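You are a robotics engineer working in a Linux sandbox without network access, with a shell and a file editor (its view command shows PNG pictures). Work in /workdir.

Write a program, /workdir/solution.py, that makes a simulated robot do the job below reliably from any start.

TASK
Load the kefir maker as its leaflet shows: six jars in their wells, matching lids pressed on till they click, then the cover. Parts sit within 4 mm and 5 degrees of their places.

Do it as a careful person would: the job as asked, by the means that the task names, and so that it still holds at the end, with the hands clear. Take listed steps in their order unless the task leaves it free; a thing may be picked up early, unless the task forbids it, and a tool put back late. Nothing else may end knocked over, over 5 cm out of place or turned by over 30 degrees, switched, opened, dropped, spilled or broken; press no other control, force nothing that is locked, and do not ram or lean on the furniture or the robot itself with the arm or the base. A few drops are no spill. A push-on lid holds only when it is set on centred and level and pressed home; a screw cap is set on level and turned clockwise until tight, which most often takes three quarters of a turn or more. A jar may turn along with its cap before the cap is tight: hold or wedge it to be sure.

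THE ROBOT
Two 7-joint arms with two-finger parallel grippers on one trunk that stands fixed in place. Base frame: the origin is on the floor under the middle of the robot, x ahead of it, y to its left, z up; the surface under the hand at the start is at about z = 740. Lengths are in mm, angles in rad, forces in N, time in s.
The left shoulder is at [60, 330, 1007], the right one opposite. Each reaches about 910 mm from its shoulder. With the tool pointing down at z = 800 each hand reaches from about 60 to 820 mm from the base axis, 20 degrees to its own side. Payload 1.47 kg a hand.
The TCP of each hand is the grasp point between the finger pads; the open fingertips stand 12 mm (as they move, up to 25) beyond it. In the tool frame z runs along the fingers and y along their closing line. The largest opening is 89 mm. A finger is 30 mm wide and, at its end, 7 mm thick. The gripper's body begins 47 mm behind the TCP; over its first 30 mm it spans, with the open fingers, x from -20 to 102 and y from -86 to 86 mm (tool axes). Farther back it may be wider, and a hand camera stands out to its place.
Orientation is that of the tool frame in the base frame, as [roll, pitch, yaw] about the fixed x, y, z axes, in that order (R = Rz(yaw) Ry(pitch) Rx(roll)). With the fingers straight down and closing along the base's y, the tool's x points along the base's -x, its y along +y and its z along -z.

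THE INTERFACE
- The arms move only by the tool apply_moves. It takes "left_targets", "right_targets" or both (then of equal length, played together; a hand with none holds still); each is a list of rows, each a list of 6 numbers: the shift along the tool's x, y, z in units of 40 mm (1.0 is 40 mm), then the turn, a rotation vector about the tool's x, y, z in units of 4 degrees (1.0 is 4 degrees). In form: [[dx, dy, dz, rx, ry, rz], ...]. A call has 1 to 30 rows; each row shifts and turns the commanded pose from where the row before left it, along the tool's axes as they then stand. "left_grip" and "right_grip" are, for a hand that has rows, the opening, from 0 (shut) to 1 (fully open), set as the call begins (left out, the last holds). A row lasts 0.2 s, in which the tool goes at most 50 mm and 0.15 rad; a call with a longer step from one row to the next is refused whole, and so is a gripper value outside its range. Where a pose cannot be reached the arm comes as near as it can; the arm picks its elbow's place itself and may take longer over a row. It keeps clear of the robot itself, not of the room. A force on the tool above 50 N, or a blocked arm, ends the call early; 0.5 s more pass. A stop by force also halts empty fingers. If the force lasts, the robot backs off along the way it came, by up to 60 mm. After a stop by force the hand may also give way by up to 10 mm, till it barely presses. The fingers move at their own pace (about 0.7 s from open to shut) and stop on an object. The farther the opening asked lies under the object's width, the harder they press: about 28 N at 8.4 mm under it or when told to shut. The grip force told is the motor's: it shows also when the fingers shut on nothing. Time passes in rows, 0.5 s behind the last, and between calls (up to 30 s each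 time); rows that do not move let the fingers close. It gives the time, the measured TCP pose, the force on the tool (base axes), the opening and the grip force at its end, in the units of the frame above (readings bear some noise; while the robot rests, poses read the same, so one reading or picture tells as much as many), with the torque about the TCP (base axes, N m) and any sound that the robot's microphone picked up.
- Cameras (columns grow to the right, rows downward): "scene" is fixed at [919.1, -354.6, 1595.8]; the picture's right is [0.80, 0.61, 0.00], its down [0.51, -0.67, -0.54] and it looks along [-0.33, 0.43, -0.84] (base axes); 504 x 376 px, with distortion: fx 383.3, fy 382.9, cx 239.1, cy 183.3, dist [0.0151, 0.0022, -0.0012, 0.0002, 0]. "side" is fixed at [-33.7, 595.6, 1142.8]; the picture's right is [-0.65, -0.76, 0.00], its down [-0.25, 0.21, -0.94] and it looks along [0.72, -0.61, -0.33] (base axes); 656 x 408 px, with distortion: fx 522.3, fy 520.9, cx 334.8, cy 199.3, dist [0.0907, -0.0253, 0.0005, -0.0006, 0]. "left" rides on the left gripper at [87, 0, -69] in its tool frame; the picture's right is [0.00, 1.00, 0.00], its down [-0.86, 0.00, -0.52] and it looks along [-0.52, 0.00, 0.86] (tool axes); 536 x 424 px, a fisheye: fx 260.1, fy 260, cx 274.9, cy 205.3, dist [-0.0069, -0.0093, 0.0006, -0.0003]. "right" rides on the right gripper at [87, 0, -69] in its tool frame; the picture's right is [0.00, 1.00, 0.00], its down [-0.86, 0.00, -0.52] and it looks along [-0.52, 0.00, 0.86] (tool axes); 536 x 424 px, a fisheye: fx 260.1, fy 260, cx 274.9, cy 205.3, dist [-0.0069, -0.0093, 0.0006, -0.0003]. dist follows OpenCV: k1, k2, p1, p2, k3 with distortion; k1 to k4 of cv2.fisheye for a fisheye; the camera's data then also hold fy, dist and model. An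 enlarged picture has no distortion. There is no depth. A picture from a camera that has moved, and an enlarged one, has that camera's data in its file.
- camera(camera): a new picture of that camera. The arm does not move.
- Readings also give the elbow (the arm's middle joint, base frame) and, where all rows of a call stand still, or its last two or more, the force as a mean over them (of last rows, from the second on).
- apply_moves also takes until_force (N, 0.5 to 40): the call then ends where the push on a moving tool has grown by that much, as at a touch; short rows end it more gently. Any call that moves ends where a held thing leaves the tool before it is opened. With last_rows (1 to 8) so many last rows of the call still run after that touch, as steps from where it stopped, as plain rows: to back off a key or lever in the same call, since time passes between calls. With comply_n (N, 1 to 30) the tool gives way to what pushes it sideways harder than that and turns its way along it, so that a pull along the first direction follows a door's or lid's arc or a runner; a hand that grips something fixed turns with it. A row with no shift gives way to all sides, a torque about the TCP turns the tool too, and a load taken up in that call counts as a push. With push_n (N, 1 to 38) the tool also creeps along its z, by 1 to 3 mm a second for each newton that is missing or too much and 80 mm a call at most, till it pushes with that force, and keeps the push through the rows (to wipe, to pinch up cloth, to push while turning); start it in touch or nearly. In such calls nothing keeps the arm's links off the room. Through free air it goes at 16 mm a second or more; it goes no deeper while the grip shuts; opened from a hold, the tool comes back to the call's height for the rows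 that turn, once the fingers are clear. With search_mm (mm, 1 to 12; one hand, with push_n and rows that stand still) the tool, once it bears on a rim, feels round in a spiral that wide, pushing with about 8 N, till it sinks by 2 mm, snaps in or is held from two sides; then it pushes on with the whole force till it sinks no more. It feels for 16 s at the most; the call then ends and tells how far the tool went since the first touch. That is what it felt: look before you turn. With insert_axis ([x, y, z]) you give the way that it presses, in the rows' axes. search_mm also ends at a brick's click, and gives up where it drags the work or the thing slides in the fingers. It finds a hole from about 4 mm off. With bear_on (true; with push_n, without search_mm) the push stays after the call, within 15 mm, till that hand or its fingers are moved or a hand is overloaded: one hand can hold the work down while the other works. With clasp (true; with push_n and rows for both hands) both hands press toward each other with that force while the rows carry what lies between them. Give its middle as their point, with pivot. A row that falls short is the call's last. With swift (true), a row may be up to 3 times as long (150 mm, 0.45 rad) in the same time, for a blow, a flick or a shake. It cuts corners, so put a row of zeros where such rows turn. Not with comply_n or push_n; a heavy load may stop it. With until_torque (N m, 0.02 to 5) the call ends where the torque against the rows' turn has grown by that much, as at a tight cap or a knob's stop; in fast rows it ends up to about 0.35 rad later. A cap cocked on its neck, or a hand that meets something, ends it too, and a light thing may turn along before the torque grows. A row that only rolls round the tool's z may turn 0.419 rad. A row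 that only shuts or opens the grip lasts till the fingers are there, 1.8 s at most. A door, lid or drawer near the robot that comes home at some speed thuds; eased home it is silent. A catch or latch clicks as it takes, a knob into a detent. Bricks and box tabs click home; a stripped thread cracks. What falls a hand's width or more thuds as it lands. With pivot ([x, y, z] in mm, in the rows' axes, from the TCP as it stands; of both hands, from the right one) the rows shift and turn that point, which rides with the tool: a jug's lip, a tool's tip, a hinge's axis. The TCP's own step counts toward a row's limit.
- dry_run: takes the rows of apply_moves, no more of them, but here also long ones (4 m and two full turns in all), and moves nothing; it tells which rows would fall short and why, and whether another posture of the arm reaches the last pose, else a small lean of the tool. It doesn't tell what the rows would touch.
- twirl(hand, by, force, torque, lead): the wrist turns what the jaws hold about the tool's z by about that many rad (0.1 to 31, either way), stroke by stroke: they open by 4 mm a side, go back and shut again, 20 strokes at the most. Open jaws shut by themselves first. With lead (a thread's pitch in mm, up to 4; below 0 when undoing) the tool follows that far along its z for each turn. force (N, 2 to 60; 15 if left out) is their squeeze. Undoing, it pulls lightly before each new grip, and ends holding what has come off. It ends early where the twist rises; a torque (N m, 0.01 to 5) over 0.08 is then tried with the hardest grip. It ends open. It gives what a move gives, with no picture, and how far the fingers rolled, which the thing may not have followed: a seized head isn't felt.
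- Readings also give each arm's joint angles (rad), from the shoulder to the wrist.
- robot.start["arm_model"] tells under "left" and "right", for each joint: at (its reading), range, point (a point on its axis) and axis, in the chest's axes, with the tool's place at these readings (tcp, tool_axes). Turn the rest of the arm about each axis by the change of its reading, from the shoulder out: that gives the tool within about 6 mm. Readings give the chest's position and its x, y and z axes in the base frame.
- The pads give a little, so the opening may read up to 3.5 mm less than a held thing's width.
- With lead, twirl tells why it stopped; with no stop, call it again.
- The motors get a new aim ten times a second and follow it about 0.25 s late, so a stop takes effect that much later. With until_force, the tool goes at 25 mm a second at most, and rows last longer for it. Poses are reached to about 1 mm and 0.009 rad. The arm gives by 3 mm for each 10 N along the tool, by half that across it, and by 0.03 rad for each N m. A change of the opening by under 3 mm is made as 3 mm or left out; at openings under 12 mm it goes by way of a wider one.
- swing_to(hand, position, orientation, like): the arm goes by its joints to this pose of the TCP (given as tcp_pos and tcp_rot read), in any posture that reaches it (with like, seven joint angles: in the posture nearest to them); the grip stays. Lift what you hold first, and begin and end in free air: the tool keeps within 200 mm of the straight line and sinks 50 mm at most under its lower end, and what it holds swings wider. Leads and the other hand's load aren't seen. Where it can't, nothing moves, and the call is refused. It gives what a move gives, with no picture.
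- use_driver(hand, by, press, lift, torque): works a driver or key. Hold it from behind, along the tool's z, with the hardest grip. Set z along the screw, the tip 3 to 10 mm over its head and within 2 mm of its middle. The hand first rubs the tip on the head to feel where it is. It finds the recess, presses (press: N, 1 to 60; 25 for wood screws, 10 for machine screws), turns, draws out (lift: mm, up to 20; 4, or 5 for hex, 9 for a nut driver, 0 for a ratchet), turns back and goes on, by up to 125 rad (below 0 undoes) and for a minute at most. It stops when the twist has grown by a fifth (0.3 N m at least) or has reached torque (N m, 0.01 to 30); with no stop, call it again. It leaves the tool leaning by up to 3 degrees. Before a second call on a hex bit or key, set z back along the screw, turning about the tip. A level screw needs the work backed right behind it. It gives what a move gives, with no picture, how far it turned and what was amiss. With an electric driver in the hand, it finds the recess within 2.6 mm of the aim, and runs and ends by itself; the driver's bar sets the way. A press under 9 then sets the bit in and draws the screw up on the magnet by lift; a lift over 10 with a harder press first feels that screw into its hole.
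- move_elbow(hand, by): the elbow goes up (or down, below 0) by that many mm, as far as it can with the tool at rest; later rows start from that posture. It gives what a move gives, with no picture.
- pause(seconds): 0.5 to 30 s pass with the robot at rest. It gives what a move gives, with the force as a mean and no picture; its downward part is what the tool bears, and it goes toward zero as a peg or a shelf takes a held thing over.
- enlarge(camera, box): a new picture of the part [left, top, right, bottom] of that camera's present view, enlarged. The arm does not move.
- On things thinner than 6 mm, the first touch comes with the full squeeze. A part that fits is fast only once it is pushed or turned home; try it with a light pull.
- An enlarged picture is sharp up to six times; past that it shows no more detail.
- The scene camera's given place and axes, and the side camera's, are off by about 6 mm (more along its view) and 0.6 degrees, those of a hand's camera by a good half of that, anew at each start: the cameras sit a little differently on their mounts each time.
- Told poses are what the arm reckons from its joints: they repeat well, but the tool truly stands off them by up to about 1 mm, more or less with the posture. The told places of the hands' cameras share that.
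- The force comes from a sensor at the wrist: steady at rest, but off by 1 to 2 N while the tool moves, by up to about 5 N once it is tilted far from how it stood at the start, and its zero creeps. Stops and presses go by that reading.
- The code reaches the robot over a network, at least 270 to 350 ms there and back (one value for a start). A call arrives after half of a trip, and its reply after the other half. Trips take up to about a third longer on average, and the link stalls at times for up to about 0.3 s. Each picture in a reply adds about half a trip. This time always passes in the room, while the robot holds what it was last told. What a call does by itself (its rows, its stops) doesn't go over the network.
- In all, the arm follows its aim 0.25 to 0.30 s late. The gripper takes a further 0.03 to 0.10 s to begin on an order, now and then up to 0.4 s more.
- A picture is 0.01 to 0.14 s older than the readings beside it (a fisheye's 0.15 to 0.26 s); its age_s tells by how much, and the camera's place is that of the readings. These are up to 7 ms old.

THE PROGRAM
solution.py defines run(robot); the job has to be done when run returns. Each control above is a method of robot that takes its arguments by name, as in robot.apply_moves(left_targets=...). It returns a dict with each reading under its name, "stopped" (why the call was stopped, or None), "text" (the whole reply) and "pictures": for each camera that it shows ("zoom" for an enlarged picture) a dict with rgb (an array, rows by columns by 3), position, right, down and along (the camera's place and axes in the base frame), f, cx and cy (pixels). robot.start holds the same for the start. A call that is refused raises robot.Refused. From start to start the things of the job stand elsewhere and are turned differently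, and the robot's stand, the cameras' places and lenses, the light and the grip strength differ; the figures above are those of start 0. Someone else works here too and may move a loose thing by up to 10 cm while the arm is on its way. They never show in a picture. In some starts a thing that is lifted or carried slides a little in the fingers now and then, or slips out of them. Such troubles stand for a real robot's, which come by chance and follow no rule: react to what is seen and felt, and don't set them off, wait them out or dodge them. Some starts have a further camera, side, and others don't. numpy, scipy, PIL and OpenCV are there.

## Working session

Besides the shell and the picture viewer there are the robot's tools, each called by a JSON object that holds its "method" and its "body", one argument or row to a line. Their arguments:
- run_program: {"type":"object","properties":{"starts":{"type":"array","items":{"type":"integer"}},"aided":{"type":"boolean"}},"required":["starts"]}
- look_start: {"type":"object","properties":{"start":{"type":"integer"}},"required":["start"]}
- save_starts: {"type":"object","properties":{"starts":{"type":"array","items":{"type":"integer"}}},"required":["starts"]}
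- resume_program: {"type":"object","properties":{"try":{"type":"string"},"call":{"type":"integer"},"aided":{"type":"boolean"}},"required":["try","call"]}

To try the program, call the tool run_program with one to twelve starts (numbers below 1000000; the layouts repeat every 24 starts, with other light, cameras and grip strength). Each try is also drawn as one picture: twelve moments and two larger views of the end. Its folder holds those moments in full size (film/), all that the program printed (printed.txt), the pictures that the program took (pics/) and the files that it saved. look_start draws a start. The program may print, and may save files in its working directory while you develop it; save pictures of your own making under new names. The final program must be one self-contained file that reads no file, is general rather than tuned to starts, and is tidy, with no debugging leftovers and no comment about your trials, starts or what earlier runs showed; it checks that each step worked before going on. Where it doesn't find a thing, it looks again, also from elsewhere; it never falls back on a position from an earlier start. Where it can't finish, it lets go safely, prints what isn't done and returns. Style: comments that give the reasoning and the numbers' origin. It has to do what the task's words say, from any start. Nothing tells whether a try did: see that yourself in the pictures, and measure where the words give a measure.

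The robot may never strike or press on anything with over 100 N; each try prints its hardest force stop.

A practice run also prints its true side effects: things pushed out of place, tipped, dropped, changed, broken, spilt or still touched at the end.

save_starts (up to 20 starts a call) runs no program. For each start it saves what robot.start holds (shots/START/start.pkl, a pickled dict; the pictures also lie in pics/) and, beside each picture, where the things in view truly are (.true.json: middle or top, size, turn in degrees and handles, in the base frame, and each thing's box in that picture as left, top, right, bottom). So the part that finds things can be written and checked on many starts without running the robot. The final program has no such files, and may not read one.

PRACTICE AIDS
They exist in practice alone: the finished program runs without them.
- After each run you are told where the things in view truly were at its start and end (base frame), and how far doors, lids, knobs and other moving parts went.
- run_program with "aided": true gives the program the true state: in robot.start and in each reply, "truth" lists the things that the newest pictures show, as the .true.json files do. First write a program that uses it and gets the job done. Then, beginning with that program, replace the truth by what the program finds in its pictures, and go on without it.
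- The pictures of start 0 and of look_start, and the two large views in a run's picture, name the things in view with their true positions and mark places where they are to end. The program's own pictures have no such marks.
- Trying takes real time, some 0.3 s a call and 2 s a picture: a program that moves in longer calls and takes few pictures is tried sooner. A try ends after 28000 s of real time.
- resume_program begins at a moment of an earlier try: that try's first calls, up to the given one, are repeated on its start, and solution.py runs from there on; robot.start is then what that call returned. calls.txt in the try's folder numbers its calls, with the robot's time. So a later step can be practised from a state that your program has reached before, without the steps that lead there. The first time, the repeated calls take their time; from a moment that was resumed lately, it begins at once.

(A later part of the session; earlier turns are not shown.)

```bash
cd /workdir && cat src/d_job.py
```

```text
# --------------------------------------------------------------------------------------------------------- job

NADIR = np.radians(30.0)    # at this tilt the hand's camera looks straight down
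SURVEY = [(400.0, 250.0), (620.0, 230.0), (500.0, 30.0)]    # for the left hand; between them they see its half
ROUND_LOOK = [(-1.6, 40.0, 0.0), (0.0, -40.0, NADIR), (0.0, -130.0, 0.8), (1.6, 40.0, 0.0)]     # spin, mm ahead, tilt
TOUCH, PUSH, SNAP = 6.0, 14.0, 26.0     # to feel, to seat a jar or the cover, and for a lid, which snaps at 20 N
MAX_ATTEMPTS = 30       # a slip takes one, a fallen jar up to three, an upturned lid five


class Job:
    def __init__(self, robot):
        self.link = Link(robot)
        self.arms = [Arm(self.link, name) for name in HANDS]
        self.out = list(self.arms)      # the arms that are over the table
        self.seats = [Seat(kind, colour, xy) for kind in (JAR, LID) for colour, xy in WELLS]
        self.seats.append(Seat(COVER, "green", np.zeros(2)))
        self.maker = self.room = None
        self.loose = []
        self.in_hand = None             # the plan whose part is in the fingers
        self.failed = []                # the plans that didn't get their part into its seat
        self.balks = []                 # where loading a part came to nothing, since one was last set down anew
        self.aside = np.zeros(3)        # each new attempt looks from other places

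    @property
    def open_seats(self):
        return [seat for seat in self.seats if not seat.done]

    @property
    def seated(self):
        return [seat.part(self.maker) for seat in self.seats if seat.done]

    @property
    def planner(self):
        return Planner(self.maker, self.loose + self.seated, self.room, self.failed)

    def work(self):
        for attempt in range(MAX_ATTEMPTS):
            try:
                self.empty_hands()
                self.take_stock()
                while self.open_seats:
                    self.load_next()
                return
            except Trouble as trouble:
                print(f"Looking again, for {trouble}.")
                self.aside = 30.0 * heading(2.4 * attempt)

    # Only one arm is over the table at a time.

    def way_to(self, arm, pose):
        """Up, across and down to a pose, with empty fingers."""
        top = max(arm.pose.pos[2], TABLE + 150.0)
        if pose.pos[2] > top:
            return [arm.pose.at_height(top), pose]
        return [arm.pose.at_height(top), pose.at_height(min(top, pose.pos[2] + 60.0)), pose]

    def park(self, arm):
        away = Pose([400.0, arm.side * 450.0, TABLE + 310.0], -arm.side * 0.3, 0.3)
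        arm.move(arm.pose.at_height(max(arm.pose.pos[2], TABLE + 210.0)), away)
        self.out.remove(arm)

    def make_way(self, arm):
        for other in [other for other in self.out if other is not arm]:
            self.park(other)

    def go(self, arm, pose, opening=MAX_OPENING):
        self.make_way(arm)
        self.out = [arm]
        arm.move(*self.way_to(arm, pose), opening=opening)

    def make_ready(self, arm):
        """Begin each errand from the same posture, high over the arm's own side, where the upper arm stands upright."""
        pos = [540.0, arm.side * 280.0, TABLE + 300.0]
        if apart(arm.aim.pos, pos) > 3.0:
            self.go(arm, Pose(pos, arm.outward(pos), 0.0))
            with suppress(Trouble):
                arm.unwind()

    def look_from(self, arm, pos, spin=None, tilt=NADIR):
        """A picture from about a place, or from as near to it as the arm gets."""
        outward = arm.outward(pos)
        pose = Pose(pos + self.aside, outward if spin is None else spin, tilt)
        poses = (pose.shifted(by * heading(outward)) for by in sorted(range(-400, 400, 10), key=abs))
        self.go(arm, next((pose for pose in poses if arm.slack(pose) > 25.0), pose))
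        return arm.look()

    # Taking stock

    def take_stock(self):
        """Look over the whole table and find everything anew."""
        arms, views = sorted(self.arms, key=lambda arm: (arm not in self.out, arm.side)), {}
        for arm in arms:
            self.make_ready(arm)
            views[arm] = [self.look_from(arm, [x, arm.side * y, TABLE + 300.0], spin=0.0) for x, y in SURVEY]
        survey = [view for arm in arms for view in views[arm]]
        maker = spot_maker(survey)
        for arm in reversed(arms):
            if not arm.calibrated:
                self.calibrate(arm, views[arm], maker)
        maker = self.face_label(maker)
        if self.maker is None or apart(maker.pos, self.maker.pos) > 8.0 or abs(wrap(maker.yaw - self.maker.yaw)) > 0.1:
            self.maker = maker
        self.maker = fit_maker(survey, self.maker, self.seated, 10.0) or self.maker
        self.check_seats(survey)
        wanted = Counter((seat.kind, seat.colour) for seat in self.open_seats)
        # A part that has balked twice doesn't stand as it seems to: it counts as fallen.
        self.loose = [part for part in find_parts(survey, self.maker, wanted)
                      if sum(apart(place, part.grip) < 10.0 for place in self.balks) < 2]
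        self.room = Room(survey)
        self.room.leave_out([partial(maker_distance, self.maker), *(part.distance for part in self.loose)])
        for kind, colour in wanted - Counter((part.kind, part.colour) for part in self.loose):
            self.fetch_stray(survey, kind, colour)

    def calibrate(self, arm, survey, maker):
        """Close views of the deck with the hand spun far either way fix the camera's mount, as do the far ones."""
        outward = arm.outward(maker.pos)
        close = [self.look_from(arm, maker.pos + UP * height, outward + spin, 0.0)
                 for spin, height in ((-1.8, 160.0), (0.0, 200.0), (1.8, 160.0))]
        arm.mount, arm.calibrated = fit_mount(close + survey, maker), True
        for view in survey:
            view.mount = arm.mount

    def face_label(self, maker):
        """The maker's frame with the label toward -y. Nobody turns it round, so that is looked for only once."""
        flipped = Frame(maker.pos, maker.axes @ turn(np.pi))
        if self.maker is not None:
            return maker if abs(wrap(maker.yaw - self.maker.yaw)) < np.pi / 2 else flipped
        posts = [(arm, maker.outer([along, side * 200.0, 190.0]))
                 for arm in self.arms for side in (-1, 1) for along in (0.0, 60.0, -60.0)]
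        posts.sort(key=lambda post: apart(post[1], [420.0, post[0].side * 150.0]) + 150.0 * (post[0] not in self.out))
        for arm, pos in posts[:6]:
            side = label_side([self.look_from(arm, pos - 40.0 * heading(arm.outward(pos)))], maker)
            if side:
                return maker if side < 0 else flipped
        raise Trouble("the maker's label is not to be seen")

    def check_seats(self, views):
        """A jar or the cover that was given up may have come to its place all the same."""
        for seat in self.open_seats:
            part = seat.part(self.maker)
            if seat.kind is JAR:
                seat.done = spot_top(views, part, 4.0, seat.colour)[1] > FOUND
            elif self.open_seats == [seat]:
                seat.done = seat.kind is COVER and sits(views, part)

    # What has fallen

    def fetch_stray(self, survey, kind, colour):
        """Look for a missing part in any pose, from afar and then from four sides, and stand it up on the table."""
        known = self.loose + self.seated
        for guess in spot_strays(survey, kind, colour, self.maker, known)[:3]:
            arm = self.arms[int(guess.grip[1] < 0)]
            self.make_ready(arm)
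            over, outward = np.array([*guess.grip[:2], TABLE + 195.0]), arm.outward(guess.grip)
            views = [self.look_from(arm, over + ahead * heading(outward + spin), outward + spin, tilt)
                     for spin, ahead, tilt in ROUND_LOOK]
            part = measure_stray(views, guess)
            if part and can_lie_there(part, self.maker, known):
                self.room.leave_out([part.distance])
                self.set_aside(part)

    def set_aside(self, part):
        """Bring a part to a free spot, if a hand can. Then it has to be found anew, for it may tip or roll."""
        plan = self.choose(self.planner.rescues(self.arms, part))
        if plan is None:
            return
        arm = plan.arm
        self.failed.append(plan)
        self.go(arm, hover(plan.grasp), plan.opening)
        self.descend(plan, leeway=6.0)
        self.take_hold(plan)
        arm.move(carried(plan.grasp, part), carried(plan.drop, plan.goal), plan.drop.shifted(UP * 20.0), pace=25.0)
        arm.feel(plan.drop.shifted(-UP * 15.0), TOUCH, pace=3.0)
        self.balks.clear()
        self.let_go(plan)
        raise Trouble(f"the {part} had to be set down anew")

    # Loading

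    def load_next(self):
        """The leaflet's next step. Within a step (two jars of a colour, or all the lids) the order is free."""
        first = self.open_seats[0]
        step = [seat for seat in self.open_seats
                if seat.kind is first.kind and (seat.kind is LID or seat.colour == first.colour)]
        balking = []
        for colour in dict.fromkeys(seat.colour for seat in step):
            seats = [seat for seat in step if seat.colour == colour]
            parts = [part for part in self.loose if (part.kind, part.colour) == (first.kind, colour)]
            goals = [seat.part(self.maker) for seat in seats]
            plan = self.choose(self.planner.loadings(self.arms, parts, goals))
            if plan:
                return self.load(plan, seats[goals.index(plan.goal)])
            balking += parts
        for part in balking[:1]:    # it is too far off or hemmed in: shift it, or else a neighbour
            for thing in sorted(self.loose, key=lambda thing: thing.distance(part.grip))[:3]:
                self.set_aside(thing)
        raise Trouble(f"no {first.part(self.maker)} can be brought to its place")

    def choose(self, plans):
        """The cheapest plan that the robot agrees it can follow, if any. A change of arms costs a little."""
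        for plan in sorted(plans, key=lambda plan: plan.cost + 6.0 * (plan.arm not in self.out))[:MAX_PLANS]:
            self.make_ready(plan.arm)
            way = self.way_to(plan.arm, hover(plan.grasp))
            way += [plan.grasp, carried(plan.grasp, plan.part), sighting(plan.drop, plan.goal), plan.drop]
            if plan.arm.can_follow(way):
                return plan
        return None

    def load(self, plan, seat):
        self.link.snapped = False
        try:
            self.place(plan, seat, self.pick(plan))
            if seat.kind is LID:
                self.press(plan.goal)
        except Trouble:
            seat.done = seat.kind is LID and self.link.snapped      # a lid that has snapped is home all the same
            self.failed.append(plan)
            self.balks.append(plan.part.grip)
            raise
        seat.done = True
        self.loose.remove(plan.part)
        print(f"The {plan.part} is in place.")

    def pick(self, plan):
        """Grip an upright part; returns its frame in the tool's. It is looked for from above, and again between the
        open fingers, for someone may move it meanwhile."""
        arm = plan.arm
        self.go(arm, hover(plan.grasp), plan.opening)
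        view = arm.look()
        part = measure([view], plan.part, 12.0)
        if part is None:
            raise Trouble(f"the {plan.part} is not where it was")
        if part.kind is LID and hollowness(view, part) > HOLLOW:
            raise Trouble(f"the {part} lies upside down")
        plan.grasp = holding(part, plan.grasp.spin, plan.grasp.tilt)
        if apart(plan.grasp.pos, arm.aim.pos) > 3.0:
            arm.move(hover(plan.grasp))
        self.descend(plan, leeway=0.0)
        part = measure([arm.look()], part, 5.0, least=0.28)
        if part is None:
            raise Trouble(f"the {plan.part} is not between the fingers")
        self.take_hold(plan)
        held = arm.tool.inverse() @ part.frame
        held.pos[1] = 0.0       # the fingers centre it
        return held

    def descend(self, plan, leeway):
        """Lower the open fingers by feel. A touch within the leeway is the table's or the deck's."""
        arm = plan.arm
        if arm.feel(plan.grasp, TOUCH, pace=5.0):
            if arm.tool.pos[2] - plan.grasp.pos[2] >= leeway:
                raise Trouble(f"the fingers met something on their way to the {plan.part}")
            arm.move(arm.pose.shifted(UP * 1.5))

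    def take_hold(self, plan):
        self.in_hand = plan
        plan.arm.grip(0.0)
        if not plan.arm.holds():
            raise Trouble(f"the grip on the {plan.part} failed")

    def sight(self, view, seat, held):
        """The seat as this view shows it. A lid goes by its jar's top, since the jar has play in its well."""
        maker = fit_maker([view], self.maker, self.seated + ([] if seat.kind is COVER else [held]), 6.0)
        if maker is None:
            raise Trouble("the maker is not where it was")
        goal = seat.part(maker)
        self.maker = Frame([*maker.pos[:2], TABLE], maker.axes)
        if goal.kind is not LID:
            return goal
        below = UP * (LID.seat_z - JAR.seat_z)
        jar = measure([view], Part(JAR, goal.colour, Frame(goal.frame.pos - below)), 4.0)
        if jar is None:
            self.seats[self.seats.index(seat) - len(WELLS)].done = False
            raise Trouble(f"the {goal.colour} jar doesn't show in its well")
        return Part(LID, goal.colour, Frame(jar.frame.pos + below))

    def place(self, plan, seat, held):
        """Carry the part to its seat, measure both in one picture, set it in, let go and look that it is there."""
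        arm, kind = plan.arm, plan.part.kind
        arm.move(carried(plan.grasp, plan.part), sighting(plan.drop, plan.goal), pace=30.0)
        view = arm.look()
        part = measure_held(view, Part(kind, plan.part.colour, view.tool @ held))
        if part is None or not arm.holds():
            raise Trouble(f"the {plan.part} is no longer well in the fingers")
        goal = self.sight(view, seat, part)
        held = view.tool.inverse() @ part.frame
        lean = np.arcsin(part.frame.axes[:, 2] @ heading(plan.drop.spin))
        askew = wrap(goal.frame.yaw - part.frame.yaw, np.pi) if kind is COVER else 0.0
        pose = Pose(plan.drop.pos, plan.drop.spin + askew, plan.drop.tilt + lean * (abs(lean) > 0.025))
        pose = pose.shifted(goal.frame.pos - (pose @ held).pos)
        arm.move(carried(pose, goal), pose.shifted(UP * (kind.entry + 6.0)), pace=25.0)
        pose = pose.shifted((goal.frame.pos - (arm.tool @ held).pos) * [1, 1, 0])
        arm.move(pose.shifted(UP * (kind.entry + 5.0)))
        self.insert(arm, pose, goal)
        self.let_go(plan)
        if not sits([arm.look()], goal):
            raise Trouble(f"the {goal} doesn't sit right")

    def insert(self, arm, pose, goal):
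        """Lower the part by feel to the pose at which it is home. If it lands on a rim, feel round for the way in."""
        def high():
            return arm.tool.pos[2] - pose.pos[2]

        if not arm.feel(pose.shifted(-UP * 14.0), TOUCH, pace=4.0):
            raise Trouble(f"the {goal} met no seat")
        if high() > 5.0:
            arm.feel(pose.shifted(-UP * 25.0), PUSH, pace=3.0)
        if high() > 5.0:
            arm.search(PUSH, 3.0)
        if high() > 5.0:
            raise Trouble(f"the {goal} doesn't go in")

    def press(self, lid):
        """Press a lid home with the fingertips on its middle. Held by its rim, it may slide before it snaps."""
        stances = [(arm, pressing(lid.top, arm.pose.spin, tilt)) for arm in self.out for tilt in TILTS]
        stances += [(arm, pressing(lid.top, arm.outward(lid.top), tilt)) for arm in self.arms for tilt in TILTS]
        for arm, home in stances:
            above = home.shifted(UP * 20.0)
            if arm.slack(home) > 20.0 and arm.can_follow([*self.way_to(arm, above), home]):
                break
        else:
            raise Trouble(f"no hand can press the {lid}")
        self.go(arm, home.shifted(UP * 8.0), PRESS_OPENING)
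        for force in (SNAP, SNAP + 10.0):
            arm.feel(arm.pose.shifted(-UP * 40.0), force, pace=3.0)
            if self.link.snapped:
                break
        arm.move(home.shifted(UP * 40.0), pace=25.0)
        if not self.link.snapped:
            raise Trouble(f"the {lid} did not click")

    def let_go(self, plan):
        plan.arm.grip(plan.opening)
        self.in_hand = None
        plan.arm.move(hover(plan.arm.pose).shifted(UP * 20.0), pace=25.0)

    def empty_hands(self):
        """Set a held part back where it was taken, and draw the open fingers straight up."""
        for arm in self.out:
            arm.wake()
            plan = self.in_hand
            if plan and plan.arm is arm and arm.holds():
                above = carried(plan.grasp, plan.part).shifted(UP * 15.0)
                with suppress(Trouble):
                    arm.move(arm.pose.at_height(max(above.pos[2], arm.pose.pos[2])), above, pace=25.0)
                arm.feel(arm.pose.at_height(plan.grasp.pos[2] - 8.0), TOUCH, pace=5.0)
                self.let_go(plan)
            arm.move(arm.pose.at_height(max(arm.pose.pos[2], TABLE + 170.0)), pace=25.0)
        self.in_hand = None

    def finish(self):
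        """Leave the hands empty and clear, and say what is left undone."""
        try:
            self.empty_hands()
            for arm in list(self.out):
                self.park(arm)
        except Trouble as trouble:
            print(f"The hands may not be clear, for {trouble}.")
        undone = [f"{seat.colour} {seat.kind.name}" for seat in self.open_seats]
        print("Not in place: " + ", ".join(undone) if undone else "The kefir maker is loaded and covered.")


def run(robot):
    job = Job(robot)
    try:
        job.work()
    finally:
        job.finish()
```

```bash
cd /workdir && cat src/a_base.py src/b3_stray.py
```

```text
"""Load the kefir maker as its leaflet shows.

Seen from the maker's labelled side, the leaflet puts the cherry (pink) jars in the left pair of wells, the plain
(white) ones in the middle and the apricot (yellow) ones on the right, in that order; then each jar gets the lid of
its colour, then the cover goes on.

Everything is found with the two hand cameras. Each part is looked at again just before it is gripped, and it is
measured in the fingers, together with the maker, just before it is set down, so errors of the arm cancel.
Lengths are in mm, forces in N and angles in rad.
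"""
from collections import Counter
from contextlib import suppress
from copy import copy
from dataclasses import dataclass, replace
from functools import lru_cache, partial
from itertools import product

import cv2
import numpy as np
from scipy.spatial.transform import Rotation

TABLE = 740.0                       # height of the table top, from the task's description
HANDS = ("left", "right")
COLOURS = ("pink", "white", "yellow")   # the leaflet's order of the jars, which is also left to right

# The maker, measured on the part. Its frame: origin on the table under its middle, x along it, label toward -y.
BODY_HALF = np.array([122.0, 86.0])     # the white body
DECK_HALF = np.array([113.2, 77.15])    # the green deck
BODY_CORNER, DECK_CORNER = 25.0, 18.5
LEDGE_Z, DECK_Z = 47.0, 55.0            # the cover sits on the ledge, round the deck
WELL_PITCH, WELL_RADIUS = 72.0, 27.0
WELL_FLOOR_Z = 18.0
WELLS = [(colour, np.array([(i - 1) * WELL_PITCH, side * WELL_PITCH / 2]))
         for i, colour in enumerate(COLOURS) for side in (1, -1)]

# The cover, measured on the part. Its frame: origin in the middle of its open underside, x along it.
COVER_HALF = np.array([118.3, 82.3])
COVER_CORNER = 20.0
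COVER_ROOF_Z = 58.0


@dataclass(frozen=True)
class Kind:
    """What a kind of part measures, and how it is handled. Heights count from its foot."""
    name: str
    width: float        # where it is gripped
    height: float
    top_radius: float   # the disc by which it is known in a picture: the kefir, the lid's top, the knob's head
    top_z: float
    grip_z: float       # the spot on its axis by which it is taken if it has fallen
    tip_z: float        # height of the fingers' lowest corner
    seat_z: float       # height of its foot over the table once it is in place
    entry: float        # how far over its seat it first meets what takes it
    opening: float      # to reach for it and to let it go: little to spare, for its neighbours may be near
    steady: float       # let go at up to this lean, it surely falls on its foot


# A seated jar stands 37 mm deep, so the fingers end 7 mm over the deck. A lid is gripped 3 mm clear of the table,
# the cover's knob 5 mm clear of the roof. A lid sinks 12 mm over the jar's neck, the cover 8 mm over the deck.
JAR = Kind("jar", width=52.0, height=71.0, top_radius=21.35, top_z=68.4, grip_z=35.5, tip_z=44.0,
           seat_z=WELL_FLOOR_Z, entry=37.0, opening=62.0, steady=0.35)
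LID = Kind("lid", width=54.0, height=15.0, top_radius=26.67, top_z=14.7, grip_z=7.5, tip_z=3.0,
           seat_z=WELL_FLOOR_Z + 59.0, entry=12.0, opening=63.0, steady=0.9)
COVER = Kind("cover", width=28.0, height=84.0, top_radius=13.5, top_z=82.0, grip_z=76.0, tip_z=63.0,
             seat_z=LEDGE_Z, entry=8.0, opening=50.0, steady=0.35)

UP = np.array([0.0, 0.0, 1.0])


class Trouble(Exception):
    """A step did not go as planned; the job looks again and tries anew."""


# ---------------------------------------------------------------------------------------------------- geometry

def rotation(vector):
    return Rotation.from_rotvec(vector).as_matrix()


def turn(yaw):
    return rotation(UP * yaw)


def heading(yaw):
    return np.array([np.cos(yaw), np.sin(yaw), 0.0])


RING = np.array([heading(a) for a in (np.arange(24) + 0.5) * np.pi / 12])


def wrap(angle, period=2 * np.pi):
    return (angle + period / 2) % period - period / 2


def unit(vectors):
    return vectors / (np.linalg.norm(vectors, axis=-1, keepdims=True) + 1e-12)


def apart(a, b):
    """Distance between two places, seen from above."""
    return float(np.linalg.norm(np.asarray(a)[:2] - np.asarray(b)[:2]))


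def ramp(values, low, high):
    return np.clip((values - low) / (high - low), 0.0, 1.0)


def box_distance(xy, half, corner):
    """Signed distance of points from a rectangle with round corners."""
    over = np.abs(xy) - (half - corner)
    return np.linalg.norm(np.maximum(over, 0), axis=-1) + np.minimum(over.max(axis=-1), 0) - corner


class Frame:
    """A rigid placement: where a body's origin lies and how its axes stand."""

    def __init__(self, pos, axes=None):
        self.pos = np.array(pos, float)
        self.axes = np.eye(3) if axes is None else axes

    @property
    def yaw(self):
        return float(np.arctan2(self.axes[1, 0], self.axes[0, 0]))

    @property
    def lean(self):
        return float(np.arccos(np.clip(self.axes[2, 2], -1, 1)))

    def outer(self, points):
        return np.asarray(points) @ self.axes.T + self.pos

    def inner(self, points):
        return (np.asarray(points) - self.pos) @ self.axes

    def __matmul__(self, other):
        return Frame(self.outer(other.pos), self.axes @ other.axes)

    def inverse(self):
        return Frame(-self.pos @ self.axes, self.axes.T)

    def nudged(self, step):
        """Shifted by step[:3] and turned about its own origin by step[3:], both in the outer axes."""
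        return Frame(self.pos + step[:3], rotation(step[3:]) @ self.axes)


def maker_distance(maker, points):
    """How far points lie outside of the maker."""
    local = maker.inner(points)
    return np.maximum(box_distance(local[..., :2], BODY_HALF, BODY_CORNER), local[..., 2] - DECK_Z)


class Part:
    """A jar, a lid or the cover, and where its foot was last seen."""

    def __init__(self, kind, colour, frame):
        self.kind, self.colour, self.frame = kind, colour, frame

    @property
    def top(self):
        return self.frame.outer(UP * self.kind.top_z)

    @property
    def grip(self):
        return self.frame.outer(UP * self.kind.grip_z)

    @property
    def bottom(self):
        return float(self.skin()[:, 2].min())

    def shifted(self, by):
        return Part(self.kind, self.colour, Frame(self.frame.pos + by, self.frame.axes))

    def turned_over(self):
        axes = self.frame.axes * [1, -1, -1]
        return Part(self.kind, self.colour, Frame(self.grip - self.kind.grip_z * axes[:, 2], axes))

    def on_its_side(self):
        """Tipped about its lowest point till its axis is level."""
        axis, pivot = self.frame.axes[:, 2], min(self.skin(), key=lambda point: point[2])
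        tip = rotation(unit(np.cross(UP, axis)) * (np.pi / 2 - self.frame.lean))
        return Part(self.kind, self.colour, Frame(pivot, tip) @ Frame(-pivot) @ self.frame)

    def skin(self):
        """Points round its foot and its top."""
        top = foot = RING * self.kind.width / 2
        if self.kind is COVER:
            foot = np.clip(RING * 138.0, [*-COVER_HALF, 0.0], [*COVER_HALF, 0.0])       # 138: out to its round corners
        return self.frame.outer(np.vstack([foot, top + UP * self.kind.height]))

    def distance(self, points):
        """How far points lie outside of it."""
        local = self.frame.inner(points)
        beyond = np.abs(local[..., 2] - self.kind.height / 2) - self.kind.height / 2
        gap = np.maximum(np.hypot(local[..., 0], local[..., 1]) - self.kind.width / 2, beyond)
        if self.kind is COVER:
            gap = np.minimum(gap, np.maximum(box_distance(local[..., :2], COVER_HALF, COVER_CORNER),
                                             local[..., 2] - COVER_ROOF_Z))
        return gap

    def __str__(self):
        return "cover" if self.kind is COVER else f"{self.colour} {self.kind.name}"


# ------------------------------------------------------------------------------------------ finding fallen parts

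class Silhouette:
    """The contour of an upright wall with a flat top and foot, for a body that may lie any way up.

    `taper` shrinks the top; `sides` are (radius, height) on a round wall.
    """

    def __init__(self, outline, taper=1.0, sides=(), tinted=False):
        self.outline, self.taper, self.tinted = outline, taper, tinted
        self.sides = np.array([(way * radius, z) for way in (-1, 1) for radius, z in sides]).reshape(-1, 2)

    def seen_from(self, eyes):
        """For each eye (in the body's frame): points on the contour, and the way outward across it."""
        edge, eyes = self.outline, eyes[:, None]
        above = eyes[..., 2] > (edge.top + edge.foot) / 2
        upper = above != (np.sum((eyes[..., :2] - edge.xy) * edge.outward, axis=-1) > 0)
        rim = np.dstack([edge.xy * np.where(upper, self.taper, 1.0)[..., None], np.where(upper, edge.top, edge.foot)])
        across = unit(np.cross(edge.along, eyes - rim)) * np.where(above, 1.0, -1.0)[..., None]
        side, radius, z = unit(np.cross(UP, eyes)), self.sides[:, :1], self.sides[:, 1:]
        return np.hstack([rim, side * radius + UP * z]), np.hstack([across, side * np.sign(radius)])

    def scores(self, views, colour, feet, axes, gap):
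        """How well the views show it in each of many poses: its colour within, an edge and another colour beyond."""
        total, count = 0.0, 0.0
        for view in views:
            camera = view.camera
            eyes = np.einsum("ni,nij->nj", camera.pos - feet, axes)
            points, outward = self.seen_from(eyes)
            to_camera = np.swapaxes(axes, 1, 2) @ camera.axes
            pixels = [view.pixel((points + way * gap * outward - eyes[:, None]) @ to_camera) for way in (-1, 1)]
            inside, outside = (sample(view.shade, places) for places in pixels)
            if self.tinted:
                worth = ramp((outside - inside)[..., 0], 0.03, 0.2)
            else:
                edge = ramp(colour_step(inside, outside), 0.05, 0.35)
                worth = likeness(inside, colour) * (0.6 * edge + 0.4 - 0.4 * likeness(outside, colour))
            shown = sample(view.clear, pixels[1])
            total, count = total + np.mean(worth * shown, axis=1), count + np.mean(shown, axis=1)
        return total / np.maximum(count, 2.0)


HOLLOW = 0.17   # seen face on, the log brightness rises toward a lid's rim by 0.3 or more inside, 0.13 or less on top

# What shows of a jar is the kefir in it, narrower in the neck. The cover is first sought by its knob alone.
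SILHOUETTES = {
    JAR: [Silhouette(Outline.ring(24.3, JAR.top_z, 3.0, count=16), JAR.top_radius / 24.3,
                     [(24.3, 7.0), (24.3, 12.0), (24.3, 30.0), (24.3, 48.0), (21.35, 60.0), (21.35, 65.0)])],
    LID: [Silhouette(Outline.ring(LID.width / 2, LID.top_z, 0.0, count=20), sides=[(27.0, 3.0), (27.0, 12.0)])],
    COVER: [Silhouette(Outline.ring(COVER.top_radius, COVER.top_z, 70.0, count=12)),
            Silhouette(Outline.box(COVER_HALF, COVER_CORNER, COVER_ROOF_Z - 3.0, 0.0, pitch=20.0), tinted=True)]}


def settle(views, kind, colour, shapes, grips, stages):
    """The best pose of a part that is near one of some places, and its score.

    Each guess climbs by random steps; the better ones go on to finer stages, given as (edge gap in mm, guesses).
    """
    random = np.random.default_rng(0)
    axes = Rotation.random(len(grips), random).as_matrix()
    if kind is COVER:       # it is too flat and wide to turn over
        axes = rotation(random.normal(size=grips.shape) * [0.3, 0.3, 0.0])
        axes = axes @ rotation(np.outer(random.random(len(grips)), UP * np.pi))

    def rate(grips, axes, gap):
        feet = grips - kind.grip_z * axes[:, :, 2]
        return np.mean([shape.scores(views, colour, feet, axes, gap) for shape in shapes], axis=0)

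    for gap, count in stages:
        scores = rate(grips, axes, gap)
        keep = np.argsort(-scores)[:count]
        grips, axes, scores = grips[keep], axes[keep], scores[keep]
        for _ in range(25):
            size = gap * random.random((len(grips), 1))
            new_grips = grips + size * random.normal(size=grips.shape)
            new_axes = rotation(size * (0.02 if kind is COVER else 0.05) * random.normal(size=grips.shape)) @ axes
            new_scores = rate(new_grips, new_axes, gap)
            up = new_scores > scores
            grips[up], axes[up], scores[up] = new_grips[up], new_axes[up], new_scores[up]
    i = np.argmax(scores)
    return Part(kind, colour, Frame(grips[i] - kind.grip_z * axes[i, :, 2], axes[i])), scores[i]


def spot_strays(views, kind, colour, maker, known):
    """Where a part that lies anyhow may be, the likelier first: among places that have its colour from all sides."""
    points = np.vstack([grid(WORK_MIDDLE, WORK_HALF, 6.0, TABLE + z) for z in np.arange(8.0, 160.0, 8.0)])
    plans = [view.plan(points) for view in views]
    seen = sum(clear for _, clear in plans)
    points = points[sum(likeness(shade, colour) * clear for shade, clear in plans) > 0.65 * np.maximum(seen, 2.0)]
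    points = points[np.min([maker_distance(maker, points)] + [part.distance(points) for part in known], axis=0) > 3.0]
    found = []
    while len(points) and len(found) < 6:
        grips = np.random.default_rng(0).choice(points, 12000)
        part, score = settle(views, kind, colour, SILHOUETTES[kind][:1], grips, [(5.0, 400), (3.0, 100), (2.0, 30)])
        found.append((score, part))
        points = points[np.linalg.norm(points - part.grip, axis=1) > 40.0]
    found.sort(key=lambda entry: -entry[0])
    return [part for score, part in found if score > 0.4 and can_lie_there(part, maker, known)]


def can_lie_there(part, maker, known):
    """A fit that floats, sinks in or swallows a known part has taken something else for the lost jar or lid."""
    points = np.vstack([part.skin(), part.grip])
    gaps = [part.bottom - TABLE, max(maker_distance(maker, points).min(), 0.0)]
    gaps += [other.distance(points).min() for other in known]
    return part.kind is COVER or abs(min(gaps)) < 12.0 and all(part.distance(other.grip) > 0 for other in known)


def hollowness(view, lid):
    """How much what should be a lid's top looks like its open side: a bright rim round a shaded wall."""
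    shade, clear = view.plan(lid.frame.outer(np.multiply.outer(np.arange(19.0, 28.1, 0.75), RING) + UP * LID.top_z))
    light = shade.mean(axis=-1)
    rises = np.max((light - np.minimum.accumulate(light)) * likeness(shade, lid.colour), axis=0)
    rises = rises[clear.min(axis=0) > 0.99]
    return np.median(rises) if len(rises) > 6 else 0.0


def right_way_up(views, lid):
    """A lid's outline is the same either way up: its top is the side that looks less hollow."""
    def doubt(side):
        facing = [view for view in views if unit(view.camera.pos - side.grip) @ side.frame.axes[:, 2] > 0.1]
        return max((hollowness(view, side) for view in facing), default=HOLLOW)

    return min(lid, lid.turned_over(), key=doubt)


def measure_stray(views, part):
    """Its pose from near views, or None if it isn't there after all."""
    grips = part.grip + 5.0 * np.random.default_rng(0).normal(size=(4000, 3))
    part, score = settle(views, part.kind, part.colour, SILHOUETTES[part.kind], grips,
                         [(4.0, 300), (2.5, 150), (1.5, 60), (1.2, 30)])
    if score < 0.5:
        return None
    if part.kind is LID:
        if part.grip[2] < TABLE + 18.0 and abs(part.frame.axes[2, 2]) > 0.9:    # a flat lid's low wall tells little
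            part = Part(LID, part.colour, Frame([*part.grip[:2], TABLE]))
        part = right_way_up(views, part)
    return part.shifted(UP * (TABLE - part.bottom)) if part.bottom < TABLE + 6.0 else part
```

```bash
cd /workdir && cat src/c_arm.py src/d_plan.py
```

```text
# -------------------------------------------------------------------------------------------------------- arms

ROW_MM, ROW_RAD = 40.0, np.radians(4.0)     # the units of a row, from the interface
ROW_TURN = 0.14                             # a row may turn 0.15 rad
FOREARM = np.array(list(product(np.linspace(0.15, 0.6, 4), (-45.0, 0.0, 45.0))))    # share of its length, mm aside


def tool_axes(yaw, tilt):
    """Fingers down with the camera on the side `yaw`, then swung toward that side by `tilt` (the camera rises)."""
    x = heading(yaw)
    y = np.cross(-UP, x)
    return rotation(y * tilt) @ np.column_stack([x, y, -UP])


class Pose(Frame):
    """A pose of the tool. Its yaw is not wrapped, so a path between two poses turns the way the wrist can."""

    def __init__(self, pos, spin, tilt=0.0):
        super().__init__(pos, tool_axes(spin, tilt))
        self.spin, self.tilt = spin, tilt

    def shifted(self, by):
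        return Pose(self.pos + by, self.spin, self.tilt)

    def at_height(self, z):
        return self.shifted(UP * (z - self.pos[2]))

    def toward(self, other, share):
        return Pose(self.pos + share * (other.pos - self.pos), self.spin + share * (other.spin - self.spin),
                    self.tilt + share * (other.tilt - self.tilt))


def gripping(spot, width, spin, tilt):
    """The tool pose that grips a round part on its middle line, the fingers' lowest corner level with a spot on it.

    That line runs through the pad's middle when the tool is upright, and ever nearer to its lowest corner as it
    tilts, where the pad covers most of it.
    """
    tip = tip_length(width)
    cos, sin = np.cos(tilt), np.sin(tilt)
    ahead = tip * sin - PAD_HALF_WIDTH * cos * tilt / np.radians(50.0)
    return Pose(spot - ahead * heading(spin) + (tip * cos + PAD_HALF_WIDTH * abs(sin)) * UP, spin, tilt)


def holding(part, spin, tilt):
    """The tool pose that holds an upright part."""
    return gripping(part.frame.outer(UP * part.kind.tip_z), part.kind.width, spin, tilt)


def pressing(spot, spin, tilt):
    """The tool pose whose fingertips, nearly shut, bear on a spot: flat if it is upright, else with their low edge."""
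    corner = [-PAD_HALF_WIDTH * (tilt > 0.05), 0.0, tip_length(PRESS_OPENING)]
    return Pose(spot - tool_axes(spin, tilt) @ corner, spin, tilt)


class Link:
    """The robot, with its latest readings and whether a lid's snap was heard."""

    def __init__(self, robot):
        self.robot = robot
        self.last = robot.start
        self.snapped = False

    def ask(self, control, **order):
        try:
            reply = getattr(self.robot, control)(**order)
        except self.robot.Refused as refusal:
            raise Trouble(f"the robot refused: {refusal}") from refusal
        self.snapped |= "snap" in str(reply.get("heard"))
        return reply

    def move(self, control, **order):
        """Returns why the move was stopped, or None."""
        self.last = self.ask(control, **order)
        return self.last["stopped"]


class Arm:
    """One arm with its gripper and camera."""

    def __init__(self, link, name):
        self.link, self.name = link, name
        self.side = 1 if name == "left" else -1
        start = link.robot.start
        joints = np.array(start["arm_model"][name]["point"])
        self.shoulder = np.array(start["chest position"]) + joints[0]
        self.span = np.linalg.norm(joints[3] - joints[0]) + np.linalg.norm(joints[4] - joints[3])
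        self.mount = self.tool.inverse() @ camera_frame(start["pictures"][name])
        self.calibrated = False
        self.aim = None
        self.take_aim_from_readings()

    def read(self, what):
        return self.link.last[f"{self.name}_{what}"]

    @property
    def tool(self):
        return Frame(self.read("tcp_pos"), Rotation.from_euler("xyz", self.read("tcp_rot")).as_matrix())

    def outward(self, pos):
        """The direction from the shoulder to a place; with the camera on that side the wrist is in mid-range."""
        return float(np.arctan2(pos[1] - self.shoulder[1], pos[0] - self.shoulder[0]))

    def pose_of(self, frame):
        """The Pose nearest to a frame; the last joint tells which way round the wrist is wound."""
        wound = self.outward(frame.pos) + self.side * self.read("joint angles")[6]
        y = frame.axes[:, 1]
        spin = wound + wrap(np.arctan2(y[0], -y[1]) - wound)
        return Pose(frame.pos, spin, float(np.arcsin(np.clip(frame.axes[2, 0], -1, 1))))

    def take_aim_from_readings(self):
        self.aim = self.tool

    @property
    def pose(self):
        return self.pose_of(self.aim)

    def slack(self, pose):
        """How far the arm is from being fully stretched or folded at a pose.

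        The forearm ends 76 mm aside of the tool's axis. With the wrist nearer than 190 mm to the upright through the
        shoulder, the elbow folds to its stop.
        """
        back = pose.outer(WRIST_MIDDLE) - self.shoulder
        along = back @ pose.axes[:, 2]
        reach = np.hypot(along, np.sqrt(max(back @ back - along ** 2, 0.0)) - 76.0)
        return min(self.span - reach, np.hypot(*back[:2]) - 190.0)

    def forearm(self, pose):
        """Points under the forearm, which hangs up to 105 mm below the line from the wrist to a half raised elbow."""
        wrist = pose.outer(WRIST_MIDDLE)
        half = (self.shoulder - wrist) / 2
        elbow = half + UP * 0.5 * np.sqrt(max(self.span ** 2 / 4 - half @ half, 0.0))
        across = heading(self.outward(wrist) + np.pi / 2)
        return FOREARM @ [elbow, across] + wrist - UP * 105.0

    def steps(self, poses, pace):
        """The frames that the rows pass on the way through the poses, easing in and out of each leg."""
        frames, here = [], self.pose
        for pose in poses:
            swing = np.hypot(pose.spin - here.spin, pose.tilt - here.tilt)
            need = max(np.linalg.norm(pose.pos - here.pos) / pace, swing / ROW_TURN)
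            shares = [1.0] if need <= 1 else [0.35, 0.7] + [1.0] * max(0, int(np.ceil(need - 2.1))) + [0.7, 0.35]
            frames += [here.toward(pose, share) for share in np.cumsum(shares) / np.sum(shares)]
            here = pose
        return frames

    def rows(self, frames):
        rows = []
        for before, after in zip([self.aim] + frames, frames):
            step = before.inverse() @ after
            rows.append([*map(float, step.pos / ROW_MM),
                         *map(float, Rotation.from_matrix(step.axes).as_rotvec() / ROW_RAD)])
        return rows

    def can_follow(self, poses):
        """Ask the robot whether the poses are in reach, one after the other."""
        frames, here = [], self.pose
        for pose in poses:
            count = 1 + int(abs(pose.spin - here.spin) / 0.8)
            frames += [here.toward(pose, (i + 1) / count) for i in range(count)]
            here = pose
        try:
            return "fall short" not in self.link.ask("dry_run", **{f"{self.name}_targets": self.rows(frames)})["text"]
        except Trouble:
            return False

    def unwind(self):
        """Swing the joints into the plain posture, elbow on top, with the tool staying where it is.

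        Left to itself the arm winds up its shoulder from move to move, till its elbow hangs low over the table.
        """
        angles = Rotation.from_matrix(self.aim.axes).as_euler("xyz")
        self.link.move("swing_to", hand=self.name, position=self.aim.pos.tolist(), orientation=angles.tolist(),
                       like=[-self.side * self.outward(self.aim.pos), 0.1, 0.0, 1.8, 0.0, 1.3, 0.0])
        self.take_aim_from_readings()

    def play(self, frames, opening=None, **options):
        """Send rows, 30 to a call; returns why they were stopped, or None."""
        if opening is not None:
            options[f"{self.name}_grip"] = float(opening / MAX_OPENING)
        for first in range(0, len(frames), 30):
            batch = frames[first:first + 30]
            stopped = self.link.move("apply_moves", **{f"{self.name}_targets": self.rows(batch)}, **options)
            if stopped:
                self.aim = self.stop_on([self.aim] + batch)
                return stopped
            self.aim = batch[-1]
        return None

    def stop_on(self, frames):
        """After a stop the commanded pose lies on the rows' line, as far along as the tool got."""
        tool = self.tool
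        if all(np.allclose(frame.axes, frames[0].axes, atol=0.01) for frame in frames):
            line = unit(frames[-1].pos - frames[0].pos)
            spot = frames[0].pos + line * (line @ (tool.pos - frames[0].pos))
            if np.linalg.norm(spot - tool.pos) < 2.5:
                return Frame(spot, frames[-1].axes)
        return tool

    def move(self, *poses, pace=40.0, opening=None):
        """Go through free air; a last row at rest lets the arm settle before it is read."""
        for way in (poses, poses[-1:]):
            frames = self.steps(way, pace)
            stopped = self.play(frames + frames[-1:], opening)
            if stopped:
                raise Trouble(f"the {self.name} arm stopped: {stopped}")
            if np.linalg.norm(self.read("contact_force")) > 15.0:
                raise Trouble(f"the {self.name} arm met something")
            miss = np.linalg.norm(self.tool.pos - self.aim.pos)
            if miss < 3.0:
                return
            self.take_aim_from_readings()
        raise Trouble(f"the {self.name} arm fell short by {miss:.0f} mm")

    def feel(self, pose, force, pace=4.0):
        """Go slowly to a pose, but stop at a touch of that force; returns whether it touched."""
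        here = self.pose
        count = max(1, int(np.ceil(np.linalg.norm(pose.pos - here.pos) / pace)))
        stopped = self.play([here.toward(pose, (i + 1) / count) for i in range(count)], until_force=force)
        if stopped and "as much as was asked" not in stopped:
            raise Trouble(f"the {self.name} arm stopped: {stopped}")
        if not stopped and np.linalg.norm(self.tool.pos - pose.pos) > 8.0:
            self.take_aim_from_readings()
            raise Trouble(f"the {self.name} arm fell short")
        return bool(stopped)

    def search(self, force, width):
        """Bear down on what is under the held part and feel round in a spiral till the part sinks in."""
        down = [float(share) for share in -UP @ self.aim.axes]
        self.play([self.aim] * 3, push_n=force, search_mm=width, insert_axis=down)
        self.take_aim_from_readings()

    def wake(self):
        """After a stop: a row at rest, which takes up a stop that is still due and brings fresh readings."""
        self.play([self.aim])

    def grip(self, opening):
        """A row that only works the grip lasts till the fingers are there."""
        self.play([self.aim], opening)

    def holds(self):
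        """The grip force shows also when the fingers have shut on nothing. No part is thinner than 15 mm."""
        return self.read("opening") > 10.0 and self.read("grasp_force") > 8.0

    def look(self):
        picture = self.link.ask("camera", camera=self.name)["pictures"][self.name]
        return View(picture, self.tool, self.mount, self.read("opening"))


# ---------------------------------------------------------------------------------------------------- planning

CLEAR_Z = TABLE + 106.0     # whatever travels keeps over this: a lidded jar in its well ends 92 mm up
SIGHT_BACK = 78.0           # so far short of its seat, a held part doesn't hide the seat from the camera
NEAR_X = 320.0              # the table ends not far behind this, so nothing is to be carried nearer
WRIST_RANGE = 2.15          # how far the tool may spin from the outward direction
MAX_PLANS = 24              # so many are put to the robot before a part is given up
SPINS = np.radians(np.arange(-210, 211, 7.5))
TILTS = np.radians([0, 10, 20, 30, 38, 46])         # a tilted tool reaches farther
SWINGS = np.radians(np.arange(-40, 71, 10))         # till the camera would meet the table, or else the wrist


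@dataclass(eq=False)
class Seat:
    """A place in the maker for one part. A lid's is done only once it has clicked."""
    kind: Kind
    colour: str
    xy: np.ndarray
    done: bool = False

    def part(self, maker):
        """The part as it stands once it is in this seat."""
        return Part(self.kind, self.colour, maker @ Frame([*self.xy, self.kind.seat_z]))


@dataclass
class Plan:
    """Which arm takes which part where, how it stands at either end, and how wide it opens."""
    cost: float
    arm: Arm
    part: Part
    grasp: Pose
    opening: float
    goal: Part = None
    drop: Pose = None


def hover(pose):
    """The pose raised till the open fingers, which end up to 28 mm under the TCP, are clear of everything."""
    return pose.shifted(UP * max(CLEAR_Z + 30.0 - pose.pos[2], 40.0))


def carried(pose, part):
    """The pose raised till the held part is clear of everything."""
    return pose.shifted(UP * max(CLEAR_Z - part.bottom, 16.0))


def sighting(pose, part):
    """From where the camera sees both the held part and its seat. The cover can be seen through."""
    return carried(pose, part).shifted(-heading(pose.spin) * (0.0 if part.kind is COVER else SIGHT_BACK))


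def cheapest(plans, count=1):
    return sorted((plan for plan in plans if plan.cost < np.inf), key=lambda plan: plan.cost)[:count]


class Planner:
    """Chooses grips by the room that they leave round the gripper and by the arm's comfort.

    A cost of 10 stands for a slight flaw, such as a gap of 8 mm or a tilt of 20 degrees; infinity rules a grip out.
    """

    def __init__(self, maker, parts, room, failed):
        self.maker, self.parts, self.room, self.failed = maker, parts, room, failed

    def strain(self, arm, part, pose, opening, way):
        """The cost of standing at a part in this pose and of passing the poses of that way."""
        twist = abs(pose.spin - arm.outward(pose.pos))
        if twist > WRIST_RANGE:
            return np.inf
        slack = min(map(arm.slack, [pose, hover(pose), way]))
        if slack < 12.0:
            return np.inf
        points = np.vstack([pose.outer(gripper_points(opening)), arm.forearm(pose)])
        to_maker = maker_distance(self.maker, points)
        near = 280.0 + 250.0 * abs(pose.tilt)
        to_others = [other.distance(points).min() for other in self.parts if 10.0 < apart(other.top, part.top) < near]
        if min(points[:, 2].min() - TABLE, to_maker.min(), part.distance(points).min(), *to_others) < 2.5:
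            return np.inf
        gap = min([14.0, *to_maker[points[:, 2] < TABLE + DECK_Z], *to_others])     # the deck's height is sure
        unsure = ramp(-self.room.gap(points), -20.0, 0.0) ** 2      # it may be mere shadow, so it rules nothing out
        return (0.3 * (14.0 - gap) ** 2 + 60.0 * unsure.max() + 2.0 * unsure.sum()
                + 0.2 * max(50.0 - slack, 0.0) + 2.0 * twist)

    def grasp(self, arm, part, pose, opening):
        """The first half of a plan. A grip that came to nothing is not repeated while there is another."""
        cost = self.strain(arm, part, pose, opening, carried(pose, part))
        cost += sum(20.0 * np.cos(pose.spin - old.grasp.spin) ** 4 + 8.0 * (old.arm is arm)
                    for old in self.failed if apart(old.part.grip, part.grip) < 25.0)
        return Plan(cost, arm, part, pose, opening)

    def drop(self, arm, goal, pose, opening):
        """The cost of the second half."""
        way = sighting(pose, goal)
        return self.strain(arm, goal, pose, opening, way) + 0.3 * max(NEAR_X - way.pos[0], 0.0)

    @staticmethod
    def joined(half, cost, goal, drop):
        return replace(half, cost=half.cost + cost + 3.0 * abs(drop.spin - half.grasp.spin), goal=goal, drop=drop)

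    def loadings(self, arms, parts, goals):
        """For each arm, tilt, part and goal the best plan; the same tilt at both ends keeps the part upright."""
        plans = []
        for arm, tilt, part in product(arms, TILTS, parts):
            opening = part.kind.opening
            halves = cheapest((self.grasp(arm, part, holding(part, spin, tilt), opening) for spin in SPINS), len(SPINS))
            for goal in goals if halves else []:
                @lru_cache
                def drop_at(spin):
                    drop = holding(goal, spin, tilt)
                    return self.drop(arm, goal, drop, opening) + 30.0 * tilt, goal, drop

                # The cover is the only part whose yaw matters; it fits either way round.
                turns = wrap(goal.frame.yaw - part.frame.yaw, np.pi) + np.pi * np.arange(-1, 2)
                plans += cheapest(self.joined(half, *drop_at(spin)) for half in halves
                                  for spin in (half.grasp.spin + turns if part.kind is COVER else SPINS))
        return plans

    def seizures(self, arm, part, tilt):
        """The ways to grip a part that lies anyhow, the deep and wide ones being cheaper. The fingers close along
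        the table: across its axis, so that a swing of the hand rights it, or else on its two ends.

        A lid that leans in a gap can only be had by its ends; the closing fingers then tip it up on its edge.
        """
        kind, axis = part.kind, part.frame.axes[:, 2]
        for spin in SPINS:
            closing = heading(spin + np.pi / 2)
            across, along = abs(axis @ closing), abs(axis @ heading(spin))
            if across < 0.17:
                held, width, span = part, kind.width, kind.width
                spots = [part.grip - UP * under for under in (12.0, 4.5)]
                if part.frame.lean < 0.3:
                    spots = [part.frame.outer(UP * kind.tip_z)]
            elif along < 0.17 and across > (0.55 if kind is LID else 0.96):
                held, width = part.on_its_side(), kind.height
                middle = held.grip + 0.4 * closing * (closing @ (part.grip - held.grip))
                spots = [middle - UP * under for under in (12.0, -5.0, -11.0, -14.0)]
                span = 2.0 * np.abs((part.skin() - middle) @ closing).max()
            else:
                continue
            for (shallow, spot), (tight, spare) in product(enumerate(spots), enumerate((16.0, 8.0))):
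                half = self.grasp(arm, part, gripping(spot, width, spin, tilt), min(span + spare, MAX_OPENING))
                flaws = 15.0 * (shallow + tight) + 60.0 * min(across, along) + 10.0 * abs(tilt)
                yield replace(half, cost=half.cost + flaws, part=held)

    def free_spots(self, part):
        """A few places well apart, with room round them, and near the table's middle, where the hands are nimble."""
        points = grid(WORK_MIDDLE, WORK_HALF, 10.0, TABLE + 8.0)
        space, off = self.space(points), np.abs(points[..., :2] - [560.0, 0.0])
        worth = np.minimum(space, 130.0) - off @ [0.2, 0.03]
        worth *= (space > (95.0 if part.kind is COVER else 55.0)) & (off < [190.0, 350.0]).all(axis=-1)
        spots = []
        while len(spots) < 6 and worth.max() > 0:
            spots.append(points[best(worth)] - UP * 8.0)
            worth *= np.linalg.norm(points - spots[-1], axis=-1) > 70.0
        return spots

    def space(self, points):
        """How far points lie from anything."""
        gaps = [self.room.gap(points), self.room.margin(points), maker_distance(self.maker, points)]
        return np.min(gaps + [part.distance(points) for part in self.parts], axis=0)

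    def rescues(self, arms, part):
        """Plans that set a part on a free spot: upright if one swing of the hand gets it so, else on its side, else
        as it lay. An upturned lid takes two. Its weight is near its top, so on its edge it must not lean toward its
        foot: it would rock back and roll over."""
        spots, options, plans = self.free_spots(part), [], []
        for arm, tilt in product(arms, SWINGS):
            ways = {}
            for half in cheapest(self.seizures(arm, part, tilt), 1000):
                held = half.grasp.inverse() @ half.part.frame
                ways.setdefault(tuple(np.round(1.5 * held.axes[:, 2])), (half, held))
            for (half, held), swung in product(ways.values(), SWINGS):
                lean = (Pose(UP, 0.0, swung) @ held).lean
                if lean < part.kind.steady or -0.03 < lean - np.pi / 2 < 0.145 or lean > 2.9:
                    options.append((replace(half, cost=half.cost + 80.0 * lean + 10.0 * abs(swung)), held, swung))
        for half, held, swung in sorted(options, key=lambda option: option[0].cost):
            poses = (Pose(spot, spin, swung) for spot, spin in product(spots, SPINS[::3]))
            plans += cheapest(self.set_down(half, held, pose) for pose in poses)
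            if len(plans) == MAX_PLANS:
                break
        return plans

    def set_down(self, half, held, pose):
        """The plan that ends with the tool turned as in this pose and the part on the table at the pose's place.
        A place that has been used before costs more, for it may be what kept the part from being loaded."""
        goal = Part(half.part.kind, half.part.colour, pose @ held)
        by = pose.pos - [*goal.grip[:2], goal.bottom]
        goal, drop = goal.shifted(by), pose.shifted(by)
        cost = self.drop(half.arm, goal, drop, half.opening) + 0.02 * apart(goal.grip, half.part.grip)
        cost += sum(10.0 for old in self.failed if apart(old.goal.grip, goal.grip) < 35.0)
        if cost < np.inf and self.space(goal.skin() * [1, 1, 0] + UP * (TABLE + 8.0)).min() < 12.0:
            cost = np.inf
        return self.joined(half, cost, goal, drop)
```

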